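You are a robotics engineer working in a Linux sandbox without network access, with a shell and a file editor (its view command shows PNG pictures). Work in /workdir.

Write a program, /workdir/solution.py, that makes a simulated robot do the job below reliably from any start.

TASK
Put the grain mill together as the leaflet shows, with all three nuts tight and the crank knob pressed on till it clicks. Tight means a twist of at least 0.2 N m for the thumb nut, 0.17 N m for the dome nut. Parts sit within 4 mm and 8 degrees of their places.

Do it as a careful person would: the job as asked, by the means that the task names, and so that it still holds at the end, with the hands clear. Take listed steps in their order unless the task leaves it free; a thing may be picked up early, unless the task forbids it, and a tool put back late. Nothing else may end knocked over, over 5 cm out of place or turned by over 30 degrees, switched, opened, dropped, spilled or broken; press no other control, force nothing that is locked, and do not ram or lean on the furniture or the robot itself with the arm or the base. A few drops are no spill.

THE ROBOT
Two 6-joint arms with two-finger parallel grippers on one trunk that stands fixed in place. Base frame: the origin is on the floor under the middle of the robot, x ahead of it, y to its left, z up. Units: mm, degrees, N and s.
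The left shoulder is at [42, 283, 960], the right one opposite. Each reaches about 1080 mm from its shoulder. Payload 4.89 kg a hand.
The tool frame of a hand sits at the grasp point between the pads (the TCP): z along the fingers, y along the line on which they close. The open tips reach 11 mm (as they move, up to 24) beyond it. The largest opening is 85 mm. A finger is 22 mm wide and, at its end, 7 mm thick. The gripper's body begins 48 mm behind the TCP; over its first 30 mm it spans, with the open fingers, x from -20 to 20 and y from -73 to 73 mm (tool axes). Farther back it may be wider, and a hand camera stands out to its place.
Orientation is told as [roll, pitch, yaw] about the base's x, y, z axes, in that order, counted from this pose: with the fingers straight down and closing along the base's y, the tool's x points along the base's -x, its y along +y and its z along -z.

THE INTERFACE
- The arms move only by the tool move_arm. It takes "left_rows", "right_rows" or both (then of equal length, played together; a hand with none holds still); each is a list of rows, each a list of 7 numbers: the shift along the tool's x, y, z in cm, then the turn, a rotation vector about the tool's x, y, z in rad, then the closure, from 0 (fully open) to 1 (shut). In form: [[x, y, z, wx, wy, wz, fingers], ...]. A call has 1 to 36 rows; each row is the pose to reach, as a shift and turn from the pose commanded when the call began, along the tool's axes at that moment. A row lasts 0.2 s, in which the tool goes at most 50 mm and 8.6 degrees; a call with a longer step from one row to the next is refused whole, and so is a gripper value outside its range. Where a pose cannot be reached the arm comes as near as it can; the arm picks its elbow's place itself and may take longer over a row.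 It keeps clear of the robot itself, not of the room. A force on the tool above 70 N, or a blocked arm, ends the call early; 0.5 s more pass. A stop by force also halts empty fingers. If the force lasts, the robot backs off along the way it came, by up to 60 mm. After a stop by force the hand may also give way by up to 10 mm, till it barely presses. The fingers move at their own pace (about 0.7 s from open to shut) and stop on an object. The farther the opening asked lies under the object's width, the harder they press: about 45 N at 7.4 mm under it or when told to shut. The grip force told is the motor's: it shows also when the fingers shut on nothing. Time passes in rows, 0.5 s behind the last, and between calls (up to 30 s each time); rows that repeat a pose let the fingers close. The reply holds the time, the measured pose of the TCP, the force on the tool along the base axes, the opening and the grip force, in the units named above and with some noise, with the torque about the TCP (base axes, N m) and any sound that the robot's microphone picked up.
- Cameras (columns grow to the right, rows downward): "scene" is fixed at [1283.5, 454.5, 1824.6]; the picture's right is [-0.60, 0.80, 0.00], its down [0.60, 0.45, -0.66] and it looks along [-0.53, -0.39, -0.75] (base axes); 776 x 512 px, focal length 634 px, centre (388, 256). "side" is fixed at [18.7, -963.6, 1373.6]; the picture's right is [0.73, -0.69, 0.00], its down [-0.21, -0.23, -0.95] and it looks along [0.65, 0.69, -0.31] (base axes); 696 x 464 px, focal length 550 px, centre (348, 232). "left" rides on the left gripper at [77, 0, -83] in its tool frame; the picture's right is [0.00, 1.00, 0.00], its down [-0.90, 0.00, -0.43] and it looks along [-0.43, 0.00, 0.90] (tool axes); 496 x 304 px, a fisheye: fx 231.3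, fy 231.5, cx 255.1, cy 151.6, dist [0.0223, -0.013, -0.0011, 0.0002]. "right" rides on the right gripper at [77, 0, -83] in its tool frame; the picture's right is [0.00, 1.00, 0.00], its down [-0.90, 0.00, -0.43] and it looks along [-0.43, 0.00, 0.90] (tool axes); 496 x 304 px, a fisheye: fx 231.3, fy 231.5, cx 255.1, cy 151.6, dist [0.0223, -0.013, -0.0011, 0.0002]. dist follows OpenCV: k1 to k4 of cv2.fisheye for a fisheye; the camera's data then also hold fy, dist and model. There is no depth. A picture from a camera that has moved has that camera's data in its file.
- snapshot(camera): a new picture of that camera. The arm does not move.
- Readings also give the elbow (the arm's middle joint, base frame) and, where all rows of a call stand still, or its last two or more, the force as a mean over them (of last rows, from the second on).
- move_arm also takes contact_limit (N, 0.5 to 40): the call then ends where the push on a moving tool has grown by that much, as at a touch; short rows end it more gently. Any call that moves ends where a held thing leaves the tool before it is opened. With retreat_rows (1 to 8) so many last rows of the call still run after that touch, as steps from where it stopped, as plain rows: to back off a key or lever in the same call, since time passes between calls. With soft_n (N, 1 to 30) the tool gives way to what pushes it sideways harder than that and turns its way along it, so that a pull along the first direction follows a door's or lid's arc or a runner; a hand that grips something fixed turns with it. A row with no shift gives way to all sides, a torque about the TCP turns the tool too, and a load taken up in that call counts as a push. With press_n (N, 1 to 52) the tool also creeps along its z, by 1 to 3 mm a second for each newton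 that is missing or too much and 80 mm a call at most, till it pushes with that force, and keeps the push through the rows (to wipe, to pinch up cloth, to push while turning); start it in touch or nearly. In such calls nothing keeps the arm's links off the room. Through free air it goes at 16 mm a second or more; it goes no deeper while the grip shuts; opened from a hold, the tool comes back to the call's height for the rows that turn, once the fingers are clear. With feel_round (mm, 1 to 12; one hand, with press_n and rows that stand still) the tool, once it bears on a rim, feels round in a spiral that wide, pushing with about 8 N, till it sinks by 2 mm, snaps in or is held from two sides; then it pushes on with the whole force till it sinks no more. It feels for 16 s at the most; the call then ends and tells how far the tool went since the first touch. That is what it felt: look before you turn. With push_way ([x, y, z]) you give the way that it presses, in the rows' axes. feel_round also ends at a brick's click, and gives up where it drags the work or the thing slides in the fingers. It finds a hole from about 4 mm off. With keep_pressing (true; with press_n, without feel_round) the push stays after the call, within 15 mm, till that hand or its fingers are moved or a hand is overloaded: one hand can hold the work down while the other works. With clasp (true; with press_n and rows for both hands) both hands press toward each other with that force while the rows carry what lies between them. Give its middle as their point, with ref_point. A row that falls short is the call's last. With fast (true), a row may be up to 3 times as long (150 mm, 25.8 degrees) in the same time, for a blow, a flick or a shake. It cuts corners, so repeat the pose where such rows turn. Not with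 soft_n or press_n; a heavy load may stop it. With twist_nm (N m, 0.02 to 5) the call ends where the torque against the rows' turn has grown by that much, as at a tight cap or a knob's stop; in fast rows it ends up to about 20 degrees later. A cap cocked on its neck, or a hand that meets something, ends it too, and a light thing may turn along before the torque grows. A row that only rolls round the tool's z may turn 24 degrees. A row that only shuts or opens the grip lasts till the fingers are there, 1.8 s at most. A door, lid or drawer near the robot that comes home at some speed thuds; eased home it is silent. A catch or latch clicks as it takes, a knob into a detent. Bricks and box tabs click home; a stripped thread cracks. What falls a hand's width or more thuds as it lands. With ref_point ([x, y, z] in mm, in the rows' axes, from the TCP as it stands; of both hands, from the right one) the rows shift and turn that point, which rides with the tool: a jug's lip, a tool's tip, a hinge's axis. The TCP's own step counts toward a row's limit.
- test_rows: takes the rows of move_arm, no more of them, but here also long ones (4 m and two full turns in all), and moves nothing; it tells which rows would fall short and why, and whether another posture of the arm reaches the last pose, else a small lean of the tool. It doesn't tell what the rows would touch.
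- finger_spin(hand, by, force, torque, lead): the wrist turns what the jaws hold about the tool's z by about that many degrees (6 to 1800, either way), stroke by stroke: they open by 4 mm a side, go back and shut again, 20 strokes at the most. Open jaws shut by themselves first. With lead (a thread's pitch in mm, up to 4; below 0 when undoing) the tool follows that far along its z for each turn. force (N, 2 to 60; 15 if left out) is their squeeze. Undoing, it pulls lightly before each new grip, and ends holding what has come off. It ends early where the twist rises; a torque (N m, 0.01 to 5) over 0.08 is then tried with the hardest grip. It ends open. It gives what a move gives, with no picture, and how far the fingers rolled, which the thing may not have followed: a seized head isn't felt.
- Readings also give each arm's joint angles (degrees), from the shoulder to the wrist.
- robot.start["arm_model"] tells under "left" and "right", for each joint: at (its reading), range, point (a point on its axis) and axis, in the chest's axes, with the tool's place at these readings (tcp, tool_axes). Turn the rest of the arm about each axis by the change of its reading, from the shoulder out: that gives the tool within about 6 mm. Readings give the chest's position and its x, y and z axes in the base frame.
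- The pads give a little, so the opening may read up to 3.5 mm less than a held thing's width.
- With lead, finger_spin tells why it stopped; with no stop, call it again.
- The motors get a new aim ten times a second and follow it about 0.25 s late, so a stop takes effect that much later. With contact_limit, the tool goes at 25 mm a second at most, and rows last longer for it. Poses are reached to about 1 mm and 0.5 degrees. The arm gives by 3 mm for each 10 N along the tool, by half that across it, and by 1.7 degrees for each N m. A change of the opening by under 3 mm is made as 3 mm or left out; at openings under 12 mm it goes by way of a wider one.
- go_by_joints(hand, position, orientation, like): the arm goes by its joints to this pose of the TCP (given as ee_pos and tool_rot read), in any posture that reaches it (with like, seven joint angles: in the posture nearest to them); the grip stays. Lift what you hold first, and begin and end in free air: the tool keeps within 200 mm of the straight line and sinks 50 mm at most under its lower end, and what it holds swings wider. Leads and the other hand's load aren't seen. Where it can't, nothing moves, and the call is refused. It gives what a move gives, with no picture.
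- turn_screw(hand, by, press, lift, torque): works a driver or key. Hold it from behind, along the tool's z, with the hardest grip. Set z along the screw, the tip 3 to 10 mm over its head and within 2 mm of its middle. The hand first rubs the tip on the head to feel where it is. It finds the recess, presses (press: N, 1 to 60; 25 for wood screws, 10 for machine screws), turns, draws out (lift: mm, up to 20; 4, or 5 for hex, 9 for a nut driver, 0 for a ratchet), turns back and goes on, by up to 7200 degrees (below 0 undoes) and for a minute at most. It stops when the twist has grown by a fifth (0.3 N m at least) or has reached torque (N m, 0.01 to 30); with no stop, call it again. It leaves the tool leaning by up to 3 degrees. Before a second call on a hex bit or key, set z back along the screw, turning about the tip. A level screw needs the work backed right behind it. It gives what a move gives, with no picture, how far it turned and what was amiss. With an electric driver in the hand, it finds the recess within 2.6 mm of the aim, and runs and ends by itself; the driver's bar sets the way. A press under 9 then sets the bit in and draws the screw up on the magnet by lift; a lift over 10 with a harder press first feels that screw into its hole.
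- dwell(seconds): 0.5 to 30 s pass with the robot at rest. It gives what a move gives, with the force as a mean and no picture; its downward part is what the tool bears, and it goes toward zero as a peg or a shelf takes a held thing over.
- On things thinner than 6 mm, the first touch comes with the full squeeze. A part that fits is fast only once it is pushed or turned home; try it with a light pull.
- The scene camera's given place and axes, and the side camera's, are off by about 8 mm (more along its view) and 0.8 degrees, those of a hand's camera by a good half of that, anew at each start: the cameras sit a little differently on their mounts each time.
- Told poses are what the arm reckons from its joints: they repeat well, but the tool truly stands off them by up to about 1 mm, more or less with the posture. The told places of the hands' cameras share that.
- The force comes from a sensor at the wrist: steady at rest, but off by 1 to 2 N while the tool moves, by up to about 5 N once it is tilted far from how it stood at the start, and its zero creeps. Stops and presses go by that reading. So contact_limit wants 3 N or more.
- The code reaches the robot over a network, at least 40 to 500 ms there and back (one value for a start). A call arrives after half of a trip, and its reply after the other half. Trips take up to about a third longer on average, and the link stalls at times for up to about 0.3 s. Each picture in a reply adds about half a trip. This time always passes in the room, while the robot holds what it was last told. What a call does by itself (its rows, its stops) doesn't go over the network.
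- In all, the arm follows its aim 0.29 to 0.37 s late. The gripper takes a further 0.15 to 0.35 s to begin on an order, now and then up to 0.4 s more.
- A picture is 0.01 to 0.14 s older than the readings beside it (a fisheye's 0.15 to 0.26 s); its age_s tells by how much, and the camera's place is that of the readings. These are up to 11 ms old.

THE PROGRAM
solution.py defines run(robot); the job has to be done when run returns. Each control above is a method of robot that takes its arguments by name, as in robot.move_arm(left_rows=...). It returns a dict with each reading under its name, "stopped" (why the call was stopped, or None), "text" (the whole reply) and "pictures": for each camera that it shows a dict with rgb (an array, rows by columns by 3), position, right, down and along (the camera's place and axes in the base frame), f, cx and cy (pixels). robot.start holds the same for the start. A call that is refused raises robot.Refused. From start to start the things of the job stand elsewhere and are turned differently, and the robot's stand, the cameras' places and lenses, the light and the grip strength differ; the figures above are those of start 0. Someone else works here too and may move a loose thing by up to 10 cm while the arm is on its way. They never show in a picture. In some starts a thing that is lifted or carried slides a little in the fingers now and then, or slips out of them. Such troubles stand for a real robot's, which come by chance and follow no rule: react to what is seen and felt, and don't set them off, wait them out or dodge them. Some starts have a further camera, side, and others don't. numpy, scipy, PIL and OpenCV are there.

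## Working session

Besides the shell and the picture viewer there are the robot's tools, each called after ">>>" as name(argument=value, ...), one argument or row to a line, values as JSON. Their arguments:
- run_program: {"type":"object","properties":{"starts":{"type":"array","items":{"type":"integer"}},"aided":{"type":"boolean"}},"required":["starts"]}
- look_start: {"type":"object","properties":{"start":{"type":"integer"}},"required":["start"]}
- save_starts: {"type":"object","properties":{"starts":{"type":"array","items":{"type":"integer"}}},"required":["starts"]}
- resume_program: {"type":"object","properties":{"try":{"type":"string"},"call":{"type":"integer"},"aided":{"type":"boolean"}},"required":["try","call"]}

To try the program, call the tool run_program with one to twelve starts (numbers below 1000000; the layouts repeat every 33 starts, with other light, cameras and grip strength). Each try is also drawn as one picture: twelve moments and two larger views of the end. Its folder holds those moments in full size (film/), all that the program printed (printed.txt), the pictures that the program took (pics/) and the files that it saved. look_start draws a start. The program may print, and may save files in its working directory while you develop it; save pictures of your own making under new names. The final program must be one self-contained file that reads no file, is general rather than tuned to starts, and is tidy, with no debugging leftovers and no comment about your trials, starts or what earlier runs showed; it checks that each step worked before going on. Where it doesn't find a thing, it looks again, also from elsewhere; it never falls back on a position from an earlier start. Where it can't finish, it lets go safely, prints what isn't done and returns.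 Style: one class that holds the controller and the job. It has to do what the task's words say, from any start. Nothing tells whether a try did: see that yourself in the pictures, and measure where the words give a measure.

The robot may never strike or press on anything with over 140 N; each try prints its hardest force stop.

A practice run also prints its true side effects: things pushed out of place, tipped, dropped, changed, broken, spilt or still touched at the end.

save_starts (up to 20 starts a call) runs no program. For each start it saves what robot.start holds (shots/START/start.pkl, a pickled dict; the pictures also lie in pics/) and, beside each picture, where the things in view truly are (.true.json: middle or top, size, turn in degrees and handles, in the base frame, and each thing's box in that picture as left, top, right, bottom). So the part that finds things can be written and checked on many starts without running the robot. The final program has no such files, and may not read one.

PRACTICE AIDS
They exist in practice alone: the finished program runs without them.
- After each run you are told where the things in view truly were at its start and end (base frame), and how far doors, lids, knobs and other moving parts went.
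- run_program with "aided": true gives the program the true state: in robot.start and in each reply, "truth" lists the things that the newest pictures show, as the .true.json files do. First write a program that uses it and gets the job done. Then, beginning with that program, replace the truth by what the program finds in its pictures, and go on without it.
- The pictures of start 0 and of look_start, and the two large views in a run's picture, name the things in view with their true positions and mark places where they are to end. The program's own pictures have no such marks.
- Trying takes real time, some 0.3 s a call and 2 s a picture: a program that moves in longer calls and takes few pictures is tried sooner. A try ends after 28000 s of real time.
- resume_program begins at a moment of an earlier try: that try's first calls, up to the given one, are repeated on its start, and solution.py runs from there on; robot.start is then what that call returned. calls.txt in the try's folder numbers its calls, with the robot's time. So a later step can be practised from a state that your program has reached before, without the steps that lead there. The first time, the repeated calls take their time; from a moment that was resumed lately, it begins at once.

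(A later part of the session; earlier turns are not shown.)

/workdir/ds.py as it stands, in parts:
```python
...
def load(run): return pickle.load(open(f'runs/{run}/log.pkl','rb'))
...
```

```bash
cd /workdir && ls && cat base.py cam.py
```

```text
base.py
cal006.pkl
cal007.pkl
calib.py
cam.py
cams0.pkl
ds.py
exp1.py
exp2.py
exp3.py
exp4.py
mont.py
pics
runs
shots
solution.py
src
start0
t.py
tab.py
truth0.pkl
import numpy as np, cv2, pickle, json
from scipy.spatial.transform import Rotation as Rot
R0=np.diag([-1.,1,-1])
def rpy(r,p,y): return Rot.from_euler('xyz',[r,p,y],degrees=True).as_matrix()@R0
def rv(v): return Rot.from_rotvec(v).as_matrix()
def logR(R): return Rot.from_matrix(R).as_rotvec()
class Ctl:
    verbose=False
    def __init__(s,robot):
        s.r=robot; s.last=robot.start; s.log=[]
        s.cmd={h:s.meas(h) for h in('left','right')}
        s.g={h:float(np.clip(1-s.last[h+'_opening']/85,0,1)) for h in('left','right')}
    def meas(s,h): return np.array(s.last[h+'_ee_pos'],float), rpy(*s.last[h+'_tool_rot'])
    def rows(s,h,p,R,g,v=45,w=8,hold=0):
        p0,Ra=s.cmd[h]
        d=Ra.T@(np.array(p,float)-p0); wv=logR(Ra.T@R)
        n=max(1,int(np.ceil(np.linalg.norm(d)/v)),int(np.ceil(np.degrees(np.linalg.norm(wv))/w)))
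        rows=[list(d*k/n/10)+list(wv*k/n)+[g] for k in range(1,n+1)]
        return rows+[rows[-1]]*hold
    def move(s,h,p=None,R=None,g=None,v=45,w=8,hold=0,**kw):
        p=s.cmd[h][0] if p is None else np.array(p,float); R=s.cmd[h][1] if R is None else R
        g=s.g[h] if g is None else g
        rows=s.rows(h,p,R,g,v,w,hold)
        s.last=s.r.move_arm(**{h+'_rows':[[float(a) for a in r] for r in rows]},**kw)
        s.g[h]=g
        s.cmd[h]=(p,R) if not s.last['stopped'] and not kw else s.meas(h)
        m=s.meas(h)
        if s.verbose or s.last['stopped'] or np.linalg.norm(m[0]-p)>3: print(h,'t',s.last['time_s'],'cmd',np.round(p,1),'err',np.round(m[0]-p,1),np.round(np.degrees(logR(m[1]@R.T)),1),'F',s.last[h+'_force'],'M',s.last[h+'_moment'],'op',s.last[h+'_opening'],s.last[h+'_grasp_force'],s.last['stopped'],list(s.last.get('pictures',{})))
        return s.last
    def snap(s,c,name):
        r=s.r.snapshot(camera=c); s.log.append((name,r)); return r
    def save(s,f='log.pkl'): pickle.dump(s.log,open(f,'wb'))
CAMP=np.array([77,0,-83.]); CAMR=np.array([[0,1,0],[-.9029,0,-.4299],[-.4299,0,.9029]]).T
def lookpose(tgt,d,dist,up):
    d=np.array(d,float); d/=np.linalg.norm(d); r=np.cross(d,up); r/=np.linalg.norm(r); dn=np.cross(d,r)
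    R=np.array([r,dn,d]).T@CAMR.T
    u,_,vt=np.linalg.svd(R); R=u@vt
    return np.array(tgt)-d*dist-R@CAMP,R
def torpy(R): return [float(a) for a in Rot.from_matrix(R@R0.T).as_euler('xyz',degrees=True)]
def both(c,L,Rr,hold=0,v=48,w=8.4):
    out={}
    n=max(len(c.rows(h,*t,c.g[h],v,w)) for h,t in(('left',L),('right',Rr)))
    for h,(p,R) in(('left',L),('right',Rr)):
        p0,Ra=c.cmd[h]; d=Ra.T@(np.array(p,float)-p0); wv=logR(Ra.T@R)
        rows=[[float(a) for a in list(d*k/n/10)+list(wv*k/n)+[c.g[h]]] for k in range(1,n+1)]
        out[h+'_rows']=rows+[rows[-1]]*hold; c.cmd[h]=(np.array(p,float),R)
    c.last=c.r.move_arm(**out)
    e=[np.linalg.norm(c.meas(h)[0]-c.cmd[h][0]) for h in('left','right')]
    if max(e)>2 or c.last['stopped']:
        print('short',e,c.last['stopped'],c.last['text'][-200:]); c.cmd={h:c.meas(h) for h in('left','right')}
import numpy as np, cv2
class Cam:
    def __init__(s,p,pos=None,R=None):
        s.rgb=p.get('rgb'); s.pos=np.array(p['position'],float) if pos is None else pos
        if R is None:
            R=np.array([p['right'],p['down'],p['along']],float).T
            u,_,vt=np.linalg.svd(R); R=u@vt
        s.R=R; s.f=np.array([p['f'],p.get('fy',p['f'])]); s.c=np.array([p['cx'],p['cy']])
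        s.k=np.array(p['dist']) if p.get('model')=='fisheye' else None
    def proj(s,P):
        q=(np.asarray(P,float)-s.pos)@s.R
        if s.k is None: return q[...,:2]/q[...,2:]*s.f+s.c
        r=np.hypot(q[...,0],q[...,1]); t=np.arctan2(r,q[...,2]); t2=t*t; k=s.k
        td=t*(1+t2*(k[0]+t2*(k[1]+t2*(k[2]+t2*k[3]))))
        return q[...,:2]*(td/np.maximum(r,1e-9))[...,None]*s.f+s.c
    def rayc(s,uv):
        m=(np.asarray(uv,float)-s.c)/s.f
        if s.k is None:
            d=np.concatenate([m,np.ones(m.shape[:-1]+(1,))],-1); return d/np.linalg.norm(d,axis=-1,keepdims=True)
        td=np.linalg.norm(m,axis=-1); t=td.copy(); k=s.k
        for _ in range(8):
            t2=t*t; t=td/(1+t2*(k[0]+t2*(k[1]+t2*(k[2]+t2*k[3]))))
        return np.concatenate([m*(np.sin(t)/np.maximum(td,1e-9))[...,None],np.cos(t)[...,None]],-1)
    def ray(s,uv): return s.rayc(uv)@s.R.T
    def hit(s,uv,z):
        d=s.ray(uv); return s.pos+d*((z-s.pos[2])/d[...,2])[...,None]
    def view(s,tgt,half,n=400,up=(0,0,1)):
        "pinhole view centred on tgt, +-half mm at the target's distance"
        tgt=np.array(tgt,float); a=tgt-s.pos; a/=np.linalg.norm(a)
        r=np.cross(a,up); r/=np.linalg.norm(r); d=np.cross(a,r)
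        g=np.linspace(-half,half,n); P=tgt+g[None,:,None]*r+g[:,None,None]*d
        uv=s.proj(P).astype(np.float32)
        return cv2.remap(s.rgb,uv[...,0],uv[...,1],cv2.INTER_CUBIC)
def tri(cams,uvs):
    A=np.zeros((3,3)); b=np.zeros(3)
    for c,u in zip(cams,uvs):
        d=c.ray(u); M=np.eye(3)-np.outer(d,d); A+=M; b+=M@c.pos
    return np.linalg.solve(A,b)
```

```bash
cd /workdir && cat calib.py ds.py mont.py && ls runs
```

```text
import numpy as np, cv2
from cam import Cam
from base import CAMP,CAMR
from scipy.spatial.transform import Rotation as Rot
def fingermask():
    m=np.full((304,496),255,np.uint8)
    cv2.fillPoly(m,[np.array([(135,172),(190,172),(200,225),(200,280),(310,280),(310,225),(318,172),(374,172),(412,225),(470,250),(496,304),(0,304),(40,250),(98,225)])],0)
    yy,xx=np.mgrid[:304,:496]; m[np.hypot(xx-252,yy-151)>238]=0
    return m
FM=fingermask()
def corrected(p,x):
    c=Cam(p); return Cam(p,c.pos+c.R@x[:3],c.R@Rot.from_rotvec(x[3:6]/1000).as_matrix())
def toolcam(p,x): return Cam(p,CAMP+CAMR@x[:3],CAMR@Rot.from_rotvec(x[3:6]/1000).as_matrix())
PADY,PADZ=46.7,-26.5
def padmarks(pics,x):
    c=toolcam(pics[0],x); g=np.median([p['rgb'].mean(2) for p in pics],0).astype(np.float32)
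    out=[]; s=.2
    z,y=np.meshgrid(np.arange(-44,24,s),np.arange(28,68,s),indexing='ij')
    t=np.zeros((160,45),np.float32); t[15:,10:35]=1
    for sg in(-1,1):
        Q=np.stack([11+0*y,sg*y,z],-1); uv=c.proj(Q).astype(np.float32)
        im=cv2.remap(g,uv[...,0],uv[...,1],cv2.INTER_CUBIC)
        m=cv2.matchTemplate(im,t,cv2.TM_CCOEFF_NORMED); i,j=np.unravel_index(m.argmax(),m.shape); i+=15; j+=22
        def half(pr,k,step):
            lo=pr[k+step*8:k+step*25:step].min() if k+step*25>=0 else pr[:k].min(); hi=pr[k]; mid=(lo+hi)/2
            while pr[k+step]>mid: k+=step
            return k+step*(pr[k]-mid)/(pr[k]-pr[k+step])
        for di in(25,110):
            pr=im[i+di-15:i+di+15].mean(0); yc=(half(pr,j,1)+half(pr,j,-1))/2
            out.append((1,sg*PADY,c.rayc(c.proj([11,sg*(28+yc*s),-44+(i+di)*s]))))
        pr=im[:,j-4:j+5].mean(1); zc=half(pr,i+10,-1)
        out.append((2,PADZ,c.rayc(c.proj([11,sg*(28+j*s),-44+zc*s]))))
    return out
def padres(marks,x):
    o=CAMP+CAMR@x[:3]; Q=CAMR@Rot.from_rotvec(x[3:6]/1000).as_matrix(); e=[]
    for ax,val,d in marks:
        d=Q@d; e.append((o+d*(11-o[0])/d[0])[ax]-val)
    return np.array(e)
def calibrate(pics,Z=915.,verbose=False,wpad=5,wz=1):
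    x=np.zeros(7); S=1.0
    gx,gy=np.meshgrid(np.arange(480,1100,S),np.arange(-600,900,S),indexing='ij')
    marks=padmarks(pics,x)
    prior=np.diag([1/3,1/3,1/6]+[1/8]*3+[wz])**2
    def jac(f,x):
        e=f(x); return e,np.array([(f(x+np.eye(7)[k]*.1)-e)*10 for k in range(7)]).T
    for _ in range(2):
        e,J=jac(lambda x:padres(marks,x)*wpad,x); x=x-np.linalg.solve(J.T@J+prior,J.T@e+prior@x)
    marks=padmarks(pics,x)
    for it,rad in enumerate((9,3)):
        G=np.stack([gx,gy,np.full_like(gx,Z+x[6])],-1)
        cams=[corrected(p,x) for p in pics]; maps=[]
        for c in cams:
            uv=c.proj(G).astype(np.float32)
            g=np.sqrt(c.rgb.astype(np.float32).mean(2))
            im=cv2.remap(g,uv[...,0],uv[...,1],cv2.INTER_CUBIC); ok=cv2.remap(FM,uv[...,0],uv[...,1],cv2.INTER_NEAREST)>0
            d=G-c.pos; ok&=(np.hypot(d[...,0],d[...,1])<1.3*-d[...,2])
            im=cv2.GaussianBlur(im,(0,0),1.0)-cv2.GaussianBlur(im,(0,0),4)
            maps.append((im,cv2.erode(ok.astype(np.uint8),np.ones((29,29)))>0))
        M=[]; h=12
        for i in range(len(cams)):
            for j in range(i):
                if np.linalg.norm(cams[i].pos-cams[j].pos)<60: continue
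                (a,ma),(b,mb)=maps[i],maps[j]; both=ma&mb
                for u,v in np.argwhere(both[32:-32:16,32:-32:16])*16+32:
                    t=a[u-h:u+h+1,v-h:v+h+1]
                    s=cv2.matchTemplate(b[u-h-rad:u+h+rad+1,v-h-rad:v+h+rad+1],t,cv2.TM_CCOEFF_NORMED)
                    k,l=np.unravel_index(s.argmax(),s.shape)
                    if s[k,l]<0.75 or min(k,l)==0 or max(k,l)==2*rad: continue
                    cu=2*s[k,l]-s[k-1,l]-s[k+1,l]; cv=2*s[k,l]-s[k,l-1]-s[k,l+1]
                    if min(cu,cv)<0.04: continue
                    off=np.array([k-rad+(s[k+1,l]-s[k-1,l])/2/cu,l-rad+(s[k,l+1]-s[k,l-1])/2/cv,0])*S
                    M.append((i,j,cams[i].rayc(cams[i].proj(G[u,v])),cams[j].rayc(cams[j].proj(G[u,v]+off))))
        told=[Cam(p) for p in pics]; P=np.array([c.pos for c in told]); Rs=np.array([c.R for c in told])
        I=np.array([m[0] for m in M]); J=np.array([m[1] for m in M]); A=np.array([m[2] for m in M]); B=np.array([m[3] for m in M])
        pair=I*100+J; cnt=np.array([(pair==k).sum() for k in pair])
        def res(x):
            Q=Rot.from_rotvec(x[3:6]/1000).as_matrix()
            def hit(I,A):
                o=P[I]+Rs[I]@x[:3]; d=np.einsum('nij,nj->ni',Rs[I],A@Q.T); return o+d*((Z+x[6]-o[:,2])/d[:,2])[:,None]
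            return (hit(I,A)-hit(J,B))[:,:2].ravel()
        for fs in (4,2,1,1,1,1):
            e,Jm=jac(res,x); w=np.repeat(np.minimum(1,25/cnt)/(1+(e.reshape(-1,2)**2).sum(1)/fs**2)**2,2)
            ep,Jp=jac(lambda x:padres(marks,x)*wpad,x)
            x=x-np.linalg.solve(Jm.T@(Jm*w[:,None])+Jp.T@Jp+prior,Jm.T@(e*w)+Jp.T@ep+prior@x)
        e=res(x).reshape(-1,2); n=np.linalg.norm(e,axis=1)
        if verbose and it==1:
            print(len(M),np.round(x,2),'med',np.round(np.median(n),2),'inl',(n<1).sum(),'pads',np.round(padres(marks,x),2))
            if verbose>1:
                for k in np.unique(pair):
                    m=(pair==k)&(n<2.5)
                    if m.sum()>8: print('   ',k,m.sum(),np.round(np.median(e[m],0),2),np.round(e[m].std(0),2))
    return x
import pickle,glob,numpy as np
from cam import *; from mont import *
T0=pickle.load(open('truth0.pkl','rb'))
def load(run): return pickle.load(open(f'runs/{run}/log.pkl','rb'))
def best(L,P,k=2):
    "views that show P closest, clear of the fingers"
    out=[]
    for n,r in L:
        c=Cam(pic(r)); u=c.proj(P); d=np.linalg.norm(c.pos-P)
        if 40<u[0]<456 and 20<u[1]<(260 if 200<u[0]<310 else 175): out.append((d,len(out),c))
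    return [c for d,_,c in sorted(out)[:k]]
from base import CAMP,CAMR
def epic(r):
    h=list(r['pictures'])[0]; p=dict(pic(r)); R=Cam(p).R@CAMR.T
    ee=r['ee'][h] if isinstance(r['ee'],dict) else r['ee']
    p['position']=ee[0]+R@CAMP
    return p
def plane(c,o,u,v,ur,vr,s=.25,gain=1.,st=10):
    a,b=np.meshgrid(np.arange(*ur,s),np.arange(vr[1],vr[0],-s))
    uv=c.proj(np.array(o)+a[...,None]*np.array(u)+b[...,None]*np.array(v)).astype(np.float32)
    im=cv2.remap(c.rgb,uv[...,0],uv[...,1],cv2.INTER_CUBIC)[...,::-1]
    im=np.ascontiguousarray((255*(im/255.)**(1/gain)).astype(np.uint8))
    for x in range(int(np.ceil(ur[0]/st))*st,ur[1],st):
        for y in range(int(np.ceil(vr[0]/st))*st,vr[1],st):
            cv2.circle(im,(int(round((x-ur[0])/s)),int(round((vr[1]-y)/s))),1,(0,255,0) if x and y else (0,0,255),-1)
    return im
def side(c,o,ur,vr,s=.25,gain=1.,st=10):
    d=np.array(o,float)-c.pos; u=np.cross(d,[0,0,1]); u/=np.linalg.norm(u)
    return plane(c,o,u,[0,0,1],ur,vr,s,gain,st)
def hcat(o):
    h=max(i.shape[0] for i in o); return np.hstack([np.pad(i,((0,h-i.shape[0]),(0,2),(0,0))) for i in o])
def vcat(o):
    w=max(i.shape[1] for i in o); return np.vstack([np.pad(i,((0,2),(0,w-i.shape[1]),(0,0))) for i in o])
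import sys,pickle,cv2,numpy as np
def mont(ims,cols,out,scale=1,labels=None):
    h=max(i.shape[0] for i in ims); w=max(i.shape[1] for i in ims)
    o=[]
    for k,i in enumerate(ims):
        t=np.zeros((h,w,3),np.uint8); t[:i.shape[0],:i.shape[1]]=i if i.ndim==3 else i[...,None]
        t=cv2.resize(t,None,fx=scale,fy=scale,interpolation=cv2.INTER_CUBIC)
        if labels: cv2.putText(t,str(labels[k]),(3,14),0,0.5,(0,255,255),1)
        o.append(t)
    while len(o)%cols: o.append(np.zeros_like(o[0]))
    cv2.imwrite(out,np.vstack([np.hstack(o[k:k+cols]) for k in range(0,len(o),cols)]))
def pic(r): return list(r['pictures'].values())[0]
def bgr(p): return np.ascontiguousarray(p['rgb'][...,::-1])
004_start0
005_start0
006_start1
006_start11
006_start12
006_start18
006_start2
006_start32
007_start0
007_start15
007_start2
007_start32
```

View /workdir/start0/pics/000_scene.png

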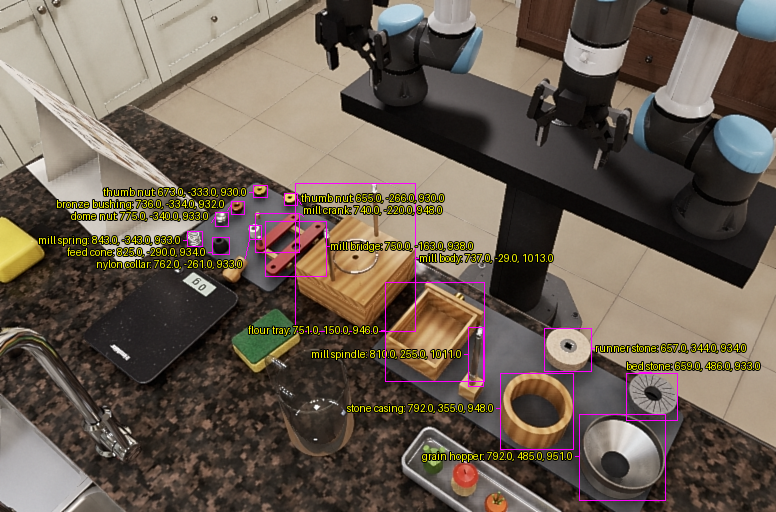

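```bash
cd /workdir && cat tab.py; python3 -c "
import pickle
T=pickle.load(open('truth0.pkl','rb'))
print(type(T), len(T))
t=T[9]
print(type(t))
for k in (t.items() if isinstance(t,dict) else t): print(k)
"; ls runs/005_start0/pics | head -40; ls shots/9 shots/9/pics
```

```text
import json,glob,collections
import numpy as np, pickle
T={}
for i in range(36):
    d={}
    for f in glob.glob(f'shots/{i}/pics/*.true.json'):
        for t in json.load(open(f))['things']:
            d[(t['name'],tuple(t['centre']))]=t
    T[i]=list(d.values())
pickle.dump(T,open('truth0.pkl','wb'))
names=sorted({t['name'] for v in T.values() for t in v})
print(names)
for n in names:
    print('==',n)
    s=''
    for i in range(36):
        for t in T[i]:
            if t['name']==n:
                c=t['centre']
                s+=f"{i}:({c[0]:.0f},{c[1]:.0f},{c[2]:.0f}) y{t['yaw']:.0f}"+(f" t{t['tilt']}" if t['tilt'] else '')+'; '
    print(s)
    print({(tuple(t['size']),round(t['foot_top_z'][1]-t['foot_top_z'][0])) for v in T.values() for t in v if t['name']==n}, {k for v in T.values() for t in v if t['name']==n for k in t})
<class 'dict'> 36
<class 'list'>
{'name': 'mill body', 'centre': [669.0, -82.0, 1013.0], 'size': [150.0, 150.0, 197.0], 'yaw': -93.0, 'tilt': 0, 'foot_top_z': [915.0, 1112.0], 'box': [126, 184, 201, 275]}
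{'name': 'bed stone', 'centre': [638.0, 456.0, 933.0], 'size': [70.0, 70.0, 20.0], 'yaw': 108.0, 'tilt': 0, 'foot_top_z': [923.0, 943.0], 'box': [357, 187, 384, 214]}
{'name': 'mill spring', 'centre': [775.0, -390.0, 933.0], 'size': [24.0, 24.0, 20.0], 'yaw': -90.0, 'tilt': 0, 'foot_top_z': [923.0, 943.0], 'box': [88, 226, 97, 236]}
{'name': 'runner stone', 'centre': [618.0, 235.0, 934.0], 'size': [70.0, 70.0, 22.0], 'yaw': 23.0, 'tilt': 0, 'foot_top_z': [923.0, 945.0], 'box': [275, 186, 306, 213]}
{'name': 'mill spindle', 'centre': [772.0, 197.0, 1011.0], 'size': [11.0, 11.0, 177.0], 'yaw': -92.0, 'tilt': 0, 'foot_top_z': [923.0, 1100.0], 'box': [270, 247, 279, 295]}
{'name': 'feed cone', 'centre': [775.0, -340.0, 934.0], 'size': [30.0, 30.0, 22.0], 'yaw': -90.0, 'tilt': 0, 'foot_top_z': [923.0, 945.0], 'box': [99, 225, 110, 238]}
{'name': 'stone casing', 'centre': [775.0, 281.0, 948.0], 'size': [100.0, 100.0, 50.0], 'yaw': -85.0, 'tilt': 0, 'foot_top_z': [923.0, 973.0], 'box': [284, 227, 324, 264]}
{'name': 'grain hopper', 'centre': [768.0, 420.0, 951.0], 'size': [108.0, 108.0, 57.0], 'yaw': -68.0, 'tilt': 0, 'foot_top_z': [923.0, 980.0], 'box': [330, 235, 343, 261]}
{'name': 'mill bridge', 'centre': [700.0, -213.0, 938.0], 'size': [150.0, 26.0, 10.0], 'yaw': 0.0, 'tilt': 0, 'foot_top_z': [933.0, 943.0], 'box': [116, 198, 135, 233]}
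{'name': 'bronze bushing', 'centre': [790.0, -279.0, 932.0], 'size': [24.0, 24.0, 19.0], 'yaw': 25.0, 'tilt': 0, 'foot_top_z': [923.0, 942.0], 'box': [115, 233, 124, 242]}
{'name': 'nylon collar', 'centre': [675.0, -390.0, 933.0], 'size': [20.0, 20.0, 20.0], 'yaw': -90.0, 'tilt': 0, 'foot_top_z': [923.0, 942.0], 'box': [77, 202, 86, 212]}
{'name': 'mill crank', 'centre': [690.0, -270.0, 948.0], 'size': [112.0, 22.0, 30.0], 'yaw': 0.0, 'tilt': 0, 'foot_top_z': [933.0, 963.0], 'box': [102, 199, 121, 234]}
{'name': 'flour tray', 'centre': [676.0, 96.0, 946.0], 'size': [112.0, 153.0, 46.0], 'yaw': 178.0, 'tilt': 0, 'foot_top_z': [923.0, 969.0], 'box': [200, 198, 265, 244]}
{'name': 'thumb nut', 'centre': [664.0, -318.0, 930.0], 'size': [26.0, 26.0, 15.0], 'yaw': 47.0, 'tilt': 0, 'foot_top_z': [923.0, 938.0], 'box': [92, 201, 102, 211]}
{'name': 'thumb nut', 'centre': [625.0, -392.0, 930.0], 'size': [26.0, 26.0, 15.0], 'yaw': -90.0, 'tilt': 0, 'foot_top_z': [923.0, 938.0], 'box': [71, 188, 79, 198]}
{'name': 'dome nut', 'centre': [725.0, -390.0, 933.0], 'size': [24.0, 24.0, 21.0], 'yaw': -90.0, 'tilt': 0, 'foot_top_z': [923.0, 944.0], 'box': [83, 213, 92, 223]}
000_left.json
000_left.png
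000_right.json
000_right.png
000_scene.json
000_scene.png
000_side.json
000_side.png
003_right.json
003_right.png
006_right.json
006_right.png
008_right.json
008_right.png
011_right.json
011_right.png
022_right.json
022_right.png
024_left.json
024_left.png
028_left.json
028_left.png
043_right.json
043_right.png
046_left.json
046_left.png
050_left.json
050_left.png
064_right.json
064_right.png
067_left.json
067_left.png
071_left.json
071_left.png
085_right.json
085_right.png
088_left.json
088_left.png
092_left.json
092_left.png
shots/9:
pics
start.pkl

shots/9/pics:
000_left.json
000_left.png
000_left.true.json
000_right.json
000_right.png
000_right.true.json
000_scene.json
000_scene.png
000_scene.true.json
000_side.json
000_side.png
000_side.true.json
```

```bash
cd /workdir && python3 -c "
import pickle,numpy as np
T=pickle.load(open('truth0.pkl','rb'))
ab={'mill body':'BODY','bed stone':'bed','mill spring':'spr','runner stone':'run','mill spindle':'spi','feed cone':'cone','stone casing':'cas','grain hopper':'hop','mill bridge':'bri','bronze bushing':'bus','nylon collar':'col','mill crank':'cra','flour tray':'tray','thumb nut':'tn','dome nut':'dn'}
for i in range(33):
    d={}
    s=''
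    for t in T[i]:
        n=ab.get(t['name'],t['name']); c=t['centre']
        if n in('BODY','tray','bri','cra'): s+=f\" {n}({c[0]:.0f},{c[1]:.0f})y{t['yaw']:.0f}\"+(f\"t{t['tilt']}\" if t['tilt'] else '')
    s+=' |'
    for t in T[i]:
        n=ab.get(t['name'],t['name'])
        if n not in('BODY','tray','bri','cra') and t['tilt']: s+=f\" {n}{t['tilt']}\"
    print(i,s)
"; ls *.png pics 2>/dev/null | head -30
```

```text
0  BODY(737,-29)y1 bri(750,-163)y0 cra(740,-220)y0 tray(751,150)y-90 |
1  BODY(657,-74)y3 bri(700,-213)y0 cra(690,-270)y0 tray(693,114)y-94 | bed12 cone27 col90 tn14
2  BODY(677,61)y86 bri(650,-63)y0 cra(640,-120)y0 tray(619,255)y12 | bed13 spr90 tn14
3  BODY(662,91)y-90 bri(640,-51)y4 cra(634,-109)y4 tray(618,263)y79 | spr90 cone23
4  BODY(683,-75)y-78 bri(700,-213)y0 cra(647,-279)y178t10 tray(706,101)y95 |
5  BODY(685,-23)y1 bri(650,-163)y0 cra(640,-220)y0 tray(651,150)y-90 | hop12
6  BODY(752,-122)y-88 bri(750,-263)y0 cra(740,-320)y0 tray(751,50)y-90 | spr27
7  BODY(645,-32)y-92 bri(650,-163)y0 cra(640,-220)y0 tray(655,143)y-95 | hop11
8  BODY(725,23)y-85 bri(750,-113)y0 cra(740,-170)y0 tray(797,202)y104 | col27
9  BODY(669,-82)y-93 bri(700,-213)y0 cra(690,-270)y0 tray(676,96)y178 |
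10  BODY(728,-34)y-90 bri(700,-163)y0 cra(690,-220)y0 tray(693,147)y-94 |
11  BODY(709,-85)y-95 bri(700,-213)y0 cra(585,-205)y89t23 tray(699,97)y110 | cone23 tn35
12  BODY(649,-80)y-170 bri(650,-213)y0 cra(714,-273)y18t9 tray(588,113)y-11 | tn90
13  BODY(722,27)y-77 bri(750,-113)y0 cra(740,-170)y0 tray(711,223)y86 | run20
14  BODY(671,31)y-87 bri(650,-113)y0 cra(536,-185)y90t24 tray(607,250)y176 | tn44 tn14
15  BODY(654,-135)y-78 bri(650,-263)y0 cra(582,-333)y-169t10 tray(653,28)y-91 | spr90
16  BODY(705,-26)y-96 bri(700,-163)y0 cra(690,-220)y0 tray(723,153)y-88 | bed12 cone26 hop8 tn14
17  BODY(630,-72)y85 bri(657,-198)y0 cra(647,-255)y0 tray(651,100)y-90 | hop11
18  BODY(664,-24)y-95 bri(650,-163)y0 cra(640,-220)y0 tray(650,148)y-91 | col90 tn40 tn42 dn24
19  BODY(641,-94)y90 bri(650,-213)y0 cra(640,-270)y0 tray(706,84)y-73 | tn46
20  BODY(649,31)y-82 bri(650,-113)y0 cra(647,-155)y177 tray(684,229)y-119 | run23 tn49
21  BODY(673,-62)y-89 bri(700,-213)y0 cra(708,-272)y6 tray(701,100)y-90 | bed10 cone27 hop12 col90 tn14
22  BODY(618,54)y-92 bri(650,-63)y0 cra(640,-120)y0 tray(675,232)y-81 | bed18 cone25
23  BODY(636,-34)y-88 bri(650,-163)y0 cra(640,-220)y0 tray(649,136)y88 | spr25 run16 hop12
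24  BODY(661,-66)y-80 bri(643,-205)y-1 cra(556,-283)y-1t10 tray(652,119)y-91 |
25  BODY(673,-24)y-93 bri(706,-157)y-1 cra(638,-218)y-174t10 tray(718,138)y100 | tn47
26  BODY(669,-30)y-80 bri(650,-163)y0 cra(640,-220)y0 tray(651,150)y-90 | tn50 tn35
27  BODY(692,-74)y-97 bri(713,-205)y-2 cra(815,-274)y165t6 tray(648,132)y-99 |
28  BODY(776,17)y170 bri(750,-113)y0 cra(740,-170)y0 tray(756,205)y-92 | cone22 tn33
29  BODY(659,-83)y-81 bri(650,-213)y0 cra(640,-270)y0 tray(666,98)y-97 | tn90
30  BODY(732,-34)y-90 bri(750,-163)y0 cra(740,-220)y0 tray(696,144)y-97 | run17 dn30
31  BODY(650,29)y-95 bri(650,-113)y0 cra(640,-170)y0 tray(651,200)y-90 | tn14 tn43 dn27
32  BODY(632,-39)y-90 bri(650,-163)y0 cra(640,-220)y0 tray(735,140)y3 | cone26 hop10 bus90
pics:
```

View /workdir/runs/005_start0/pics/003_right.png

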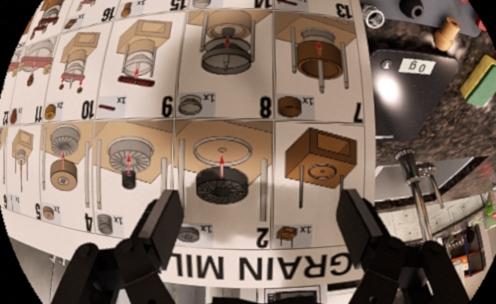

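```bash
cd /workdir && cat > src/a_geom.py <<'EOF'
"""Assembles the hand grain mill with two arms, seeing through the hand cameras."""
from types import SimpleNamespace as Record

import cv2
import numpy as np
from scipy.spatial.transform import Rotation

# Units: mm, N, degrees. A pose is a pair (position, rotation matrix).
COUNTER = 915.0
MAT = COUNTER + 8
SIDE = {"left": 1, "right": -1}
OTHER = {"left": "right", "right": "left"}
UP = np.array([0.0, 0.0, 1.0])
DOWN = np.diag([-1.0, 1.0, -1.0])
FULL_OPENING = 85.3
ARM_SPAN = 812.0


# ---------------------------------------------------------------- geometry

def vec(*values):
    return np.array(values, float)


def unit(v):
    return v / np.maximum(np.linalg.norm(v, axis=-1, keepdims=True), 1e-9)


def turn(vector):
    """Rotation matrices of rotation vectors given in degrees."""
    vector = np.asarray(vector, float)
    flat = Rotation.from_rotvec(vector.reshape(-1, 3), degrees=True).as_matrix()
    return flat.reshape(vector.shape + (3,))


def turn_of(matrix):
    return Rotation.from_matrix(matrix).as_rotvec(degrees=True)


def rot_y(angle):
    return turn(np.multiply.outer(angle, [0, 1, 0]))


def rot_z(angle):
    return turn(np.multiply.outer(angle, UP))


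def wrap(angle, period=360):
    return (angle + period / 2) % period - period / 2


def apply(matrix, v):
    return np.einsum("...ij,...j->...i", matrix, v)


def compose(a, b):
    return a[0] + apply(a[1], b[0]), a[1] @ b[1]


def inverse(pose):
    back = np.swapaxes(pose[1], -1, -2)
    return -apply(back, pose[0]), back


def raised(pose, height):
    return pose[0] + np.multiply.outer(height, UP), pose[1]


def carried(pose, points):
    """Points of a frame in the frame's parent; both may be stacks."""
    return pose[0][..., None, :] + points @ np.swapaxes(pose[1], -1, -2)


def slant(matrix):
    """Angle between a frame's z and the vertical, upward."""
    return np.degrees(np.arccos(np.clip(matrix[..., 2, 2], -1, 1)))


def split_turn(matrix):
    """Splits a rotation into a yaw, followed by a tilt (a level rotation vector)."""
    tilt = unit(np.cross(UP, matrix[:, 2])) * slant(matrix)
    rest = turn(-tilt) @ matrix
    return np.degrees(np.arctan2(rest[1, 0], rest[0, 0])), tilt


def yaw_of(matrix):
    return split_turn(matrix)[0]


def circle(radius, height, count):
    angle = np.arange(count) * 2 * np.pi / count
    return np.column_stack([radius * np.cos(angle), radius * np.sin(angle), np.full(count, float(height))])


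# ---------------------------------------------------------------- the arms

def arm_posture(hand, pose):
    """Inverse kinematics: how far the arm is stretched, its wrist's angles and joints' places."""
    side, (position, matrix) = SIDE[hand], pose
    shoulder = vec(60, 420 * side, 960)
    along = matrix[..., 2]
    wrist = position - 242 * along
    x, y = np.moveaxis((wrist - shoulder)[..., :2], -1, 0)
    heading = np.arctan2(y, x) + side * np.arcsin(np.minimum(133.3 / np.hypot(x, y), 1))
    normal = np.stack([-np.sin(heading), np.cos(heading), 0 * heading], -1)
    link = unit(np.cross(along, normal))
    inner = wrist - 100 * link
    forearm = inner + 133.3 * side * normal
    roll = np.arctan2(-side * (link * matrix[..., 1]).sum(-1), -(link * matrix[..., 0]).sum(-1))
    return Record(span=np.linalg.norm(forearm - shoulder, axis=-1), roll=np.degrees(roll),
                  skew=np.degrees(np.arcsin(np.clip((along * normal).sum(-1), -1, 1))),
                  pitch=np.degrees(np.arcsin(link[..., 2])),
                  joints=np.stack([wrist, inner, forearm], -2))


def reach_margin(hand, pose):
    """Room, in about mm, between a tool pose and the arm's limits; below zero it is out of reach."""
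    arm = arm_posture(hand, pose)
    return np.min([ARM_SPAN - arm.span, arm.span - 330, 2 * (170 - abs(arm.roll)),
                   2 * (66 - abs(arm.skew)), 2 * (arm.pitch + 55)], axis=0)


def tip_reach(opening):
    """How far the fingertips stand beyond the TCP."""
    return np.sqrt(57.15 ** 2 - (opening / 2 - 5.6) ** 2) - 32.5


def gripper_balls(opening):
    """The gripper as balls (x, y, z, radius) in the tool frame; the first twelve are the fingertips."""
    half, tip = opening / 2, tip_reach(opening)
    swing = 0.585 - np.arcsin((half - 5.6) / 57.15)
    corner = vec(30.6 + 32 * np.cos(swing), -83.4 + 32 * np.sin(swing))
    side = [(x, half + 3.5, tip - z, 3.5) for x in (-8, 0, 8) for z in (3.2, 9)]
    tips = len(side)
    side += [(x, half + 5.3, tip - z, 5.3) for x in (-6, 6) for z in (16, 24, 32)]
    side += [(x, half + 14, tip - 42, 8) for x in (-6, 6)]
    side += [(x, y, z, 6) for x in (-13.5, 13.5) for y, z in np.linspace((12.7, -77), (half + 7, tip - 44), 6)]
    side += [(x, y, z, 9) for x in (-5, 5) for y, z in np.linspace((half + 24, tip - 52), corner, 4)]
    side += [(x, y, -54, 6) for x in (-14, 14) for y in (6, 18)]
    side += [(0, y, -z, 20) for y in (8, 22) for z in (68, 85, 100)]
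    side = np.array(side, float)
    mirror = side * [1, -1, 1, 1]
    body = [(0, 0, -z, 43) for z in (128, 155, 185, 215)]
    body += [(-40, 0, -97, 21), (-40, 0, -112, 21), (83, 0, -100, 27), (55, 0, -118, 15)]
    return np.vstack([side[:tips], mirror[:tips], side[tips:], mirror[tips:], body])


def hand_balls(hand, pose, balls):
    """Centres and radii of the tool's balls and the wrist's housings at these tool poses."""
    centres = np.concatenate([carried(pose, balls[:, :3]), arm_posture(hand, pose).joints], -2)
    return centres, np.append(balls[:, 3], [58, 58, 58])


# ---------------------------------------------------------------- obstacles

def block(centre, top, half=(0, 0), yaw=0, radius=0, hollow=0):
    """An upright prism that is solid below its top: a box, a disc or a ring."""
    ring, wall = ((radius + hollow) / 2, (radius - hollow) / 2) if hollow else (0, radius)
    return [centre[0], centre[1], np.radians(yaw), half[0], half[1], ring, wall, top]


def block_offsets(blocks, centres):
    """For each point and block, the level distance to the block and the height over its top."""
    x, y, yaw, half_x, half_y, ring, wall, top = np.asarray(blocks, np.float32).T
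    centres = centres.astype(np.float32)
    dx, dy = centres[..., :1] - x, centres[..., 1:2] - y
    u = np.maximum(abs(dx * np.cos(yaw) + dy * np.sin(yaw)) - half_x, 0)
    v = np.maximum(abs(dy * np.cos(yaw) - dx * np.sin(yaw)) - half_y, 0)
    return abs(np.sqrt(u * u + v * v) - ring) - wall, centres[..., 2:] - top


def gaps(blocks, centres, radii):
    """Each ball's distance to the nearest block."""
    aside, above = block_offsets(blocks, centres)
    outside = np.sqrt(np.maximum(aside, 0) ** 2 + np.maximum(above, 0) ** 2)
    return (outside + np.minimum(np.maximum(aside, above), 0)).min(-1) - radii


def lift_needed(blocks, centres, radii):
    """How far a set of balls must rise (or may sink) to clear all blocks."""
    aside, above = block_offsets(blocks, centres)
    room = radii[:, None] ** 2 - np.maximum(aside, 0) ** 2
    return np.where(room > 0, np.sqrt(np.maximum(room, 0)) - above, -1e4).max((-2, -1))
EOF
cat > t.py <<'EOF'
import sys,pickle; sys.path.insert(0,'src')
from a_geom import *
import ds
for run in ['007_start0','006_start11']:
    for n,r in ds.load(run)[:14:2]:
        h=list(r['pictures'])[0]; ee=r['ee'][h] if isinstance(r['ee'],dict) else r['ee']
        if 'joints' not in r: continue
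        J=r['joints'][h] if isinstance(r['joints'],dict) else r['joints']
        a=arm_posture(h,ee)
        q=np.radians(J[3]); 
        print(h,np.round(ee[0]),J,round(float(a.span)),round(np.sqrt(425**2+392**2+2*425*392*np.cos(q))),np.round([a.roll,a.skew,a.pitch],1),np.round(a.joints[1:]).tolist())
s=pickle.load(open('shots/9/start.pkl','rb')); print(s.keys()); print(s['arm_model']['left'])
print({tuple(np.round(pickle.load(open(f'shots/{i}/start.pkl','rb'))['chest position'])) for i in range(33)})
EOF
python3 t.py
```

```text
left [ 620.  250. 1150.] [3.6, 10.6, 0.0, 77.4, 87.9, 90.0, 3.6] 638 638 [3.7 0.  0. ] [[520.0, 257.0, 1392.0], [529.0, 390.0, 1392.0]]
left [ 700.  451. 1150.] [-9.2, 21.0, 0.0, 64.6, 84.0, 104.8, -84.0] 691 691 [-83.8  14.8  -1.7] [[618.0, 375.0, 1387.0], [596.0, 507.0, 1387.0]]
left [ 726.  463. 1150.] [-10.2, 34.2, 0.0, 42.5, 63.4, 104.1, -50.4] 761 762 [-50.4  14.1 -13.4] [[694.0, 397.0, 1401.0], [671.0, 529.0, 1401.0]]
left [ 725.  463. 1150.] [-10.7, 35.2, 0.0, 40.4, 60.9, 102.5, -43.5] 767 767 [-43.4  12.4 -14.8] [[699.0, 405.0, 1405.0], [674.0, 536.0, 1405.0]]
left [ 720.  460. 1170.] [-11.3, 34.7, 0.0, 38.2, 58.7, 100.6, -37.2] 772 772 [-37.1  10.6 -14.1] [[691.0, 409.0, 1425.0], [665.0, 540.0, 1425.0]]
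left [ 749.  554. 1020.] [-22.1, 28.7, 0.0, 71.7, 100.2, 89.8, -22.1] 662 663 [-22.1  -0.2  -0.2] [[657.0, 517.0, 1262.0], [607.0, 641.0, 1262.0]]
left [ 839.  554. 1019.] [-19.6, 42.6, 0.0, 49.0, 91.4, 89.8, -19.7] 744 744 [-19.6  -0.2  -0.2] [[745.0, 522.0, 1262.0], [700.0, 648.0, 1262.0]]
left [ 620.  180. 1150.] [10.5, 13.9, 0.0, 73.2, 87.1, 90.0, 10.5] 657 656 [10.6  0.   0. ] [[521.0, 198.0, 1392.0], [546.0, 329.0, 1392.0]]
left [ 718.  197. 1149.] [6.7, 55.9, 0.0, 1.4, 34.3, 87.4, 6.1] 817 817 [  6.1  -2.6 -23. ] [[722.0, 208.0, 1410.0], [737.0, 340.0, 1410.0]]
left [ 699.  480. 1149.] [-10.6, 26.0, 0.0, 56.7, 74.0, 108.0, -64.1] 719 719 [-64.1  18.   -8.7] [[650.0, 395.0, 1392.0], [625.0, 526.0, 1392.0]]
left [ 620.  520. 1150.] [-23.7, 8.2, 0.0, 80.1, 88.4, 90.0, -23.6] 626 626 [-23.5   0.    0. ] [[528.0, 480.0, 1392.0], [475.0, 602.0, 1392.0]]
left [ 657.  304. 1029.] [-1.7, 18.0, 0.0, 84.6, 97.7, 90.1, -1.6] 605 605 [-1.6  0.1 -4.8] [[577.0, 301.0, 1279.0], [574.0, 435.0, 1279.0]]
left [ 657.  435. 1030.] [-14.0, 16.5, 0.0, 86.5, 98.3, 91.0, -13.9] 596 596 [-13.9   1.   -4.7] [[581.0, 412.0, 1279.0], [548.0, 541.0, 1279.0]]
left [ 787.  455. 1030.] [-13.0, 35.3, 0.0, 58.7, 89.2, 91.1, -12.9] 712 712 [-12.9   1.1  -4.8] [[710.0, 433.0, 1280.0], [680.0, 563.0, 1280.0]]
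dict_keys(['stopped', 'text', 'time_s', 'left_ee_pos', 'left_tool_rot', 'left_force', 'left_moment', 'left_opening', 'left_grasp_force', 'left_joint angles', 'left_elbow', 'right_ee_pos', 'right_tool_rot', 'right_force', 'right_moment', 'right_opening', 'right_grasp_force', 'right_joint angles', 'right_elbow', 'chest position', 'chest axes', 'pictures', 'arm_model'])
{'at': [22.67, -11.01, 0.0, 77.54, 66.58, 90.03, 22.69], 'range': [[-170.0, 170.0], [-95.0, 112.0], [0.0, 0.0], [2.0, 164.0], [-66.0, 273.0], [-170.0, 170.0], [-175.0, 175.0]], 'point': [[60.0, 420.0, 0.0], [6.8, 292.7, 0.0], [6.8, 292.7, 0.0], [-17.6, 444.8, 417.2], [314.2, 306.2, 573.3], [265.2, 189.1, 573.3], [357.6, 150.5, 473.4]], 'axis': [[0.0, 0.0, -1.0], [0.3855, 0.9227, 0.0], [0.0, 0.0, 0.0], [0.3855, 0.9227, 0.0], [-0.3855, -0.9227, 0.0], [0.9227, -0.3855, 0.0009], [-0.0011, -0.0001, 1.0]], 'slides': [False, False, False, False, False, False, False], 'tcp': [357.7, 150.5, 331.4], 'tool_axes': [[-1.0, -0.0003, -0.0011], [-0.0003, 1.0, 0.0001], [0.0011, 0.0001, -1.0]]}
{(np.float64(0.0), np.float64(0.0), np.float64(960.0))}
```

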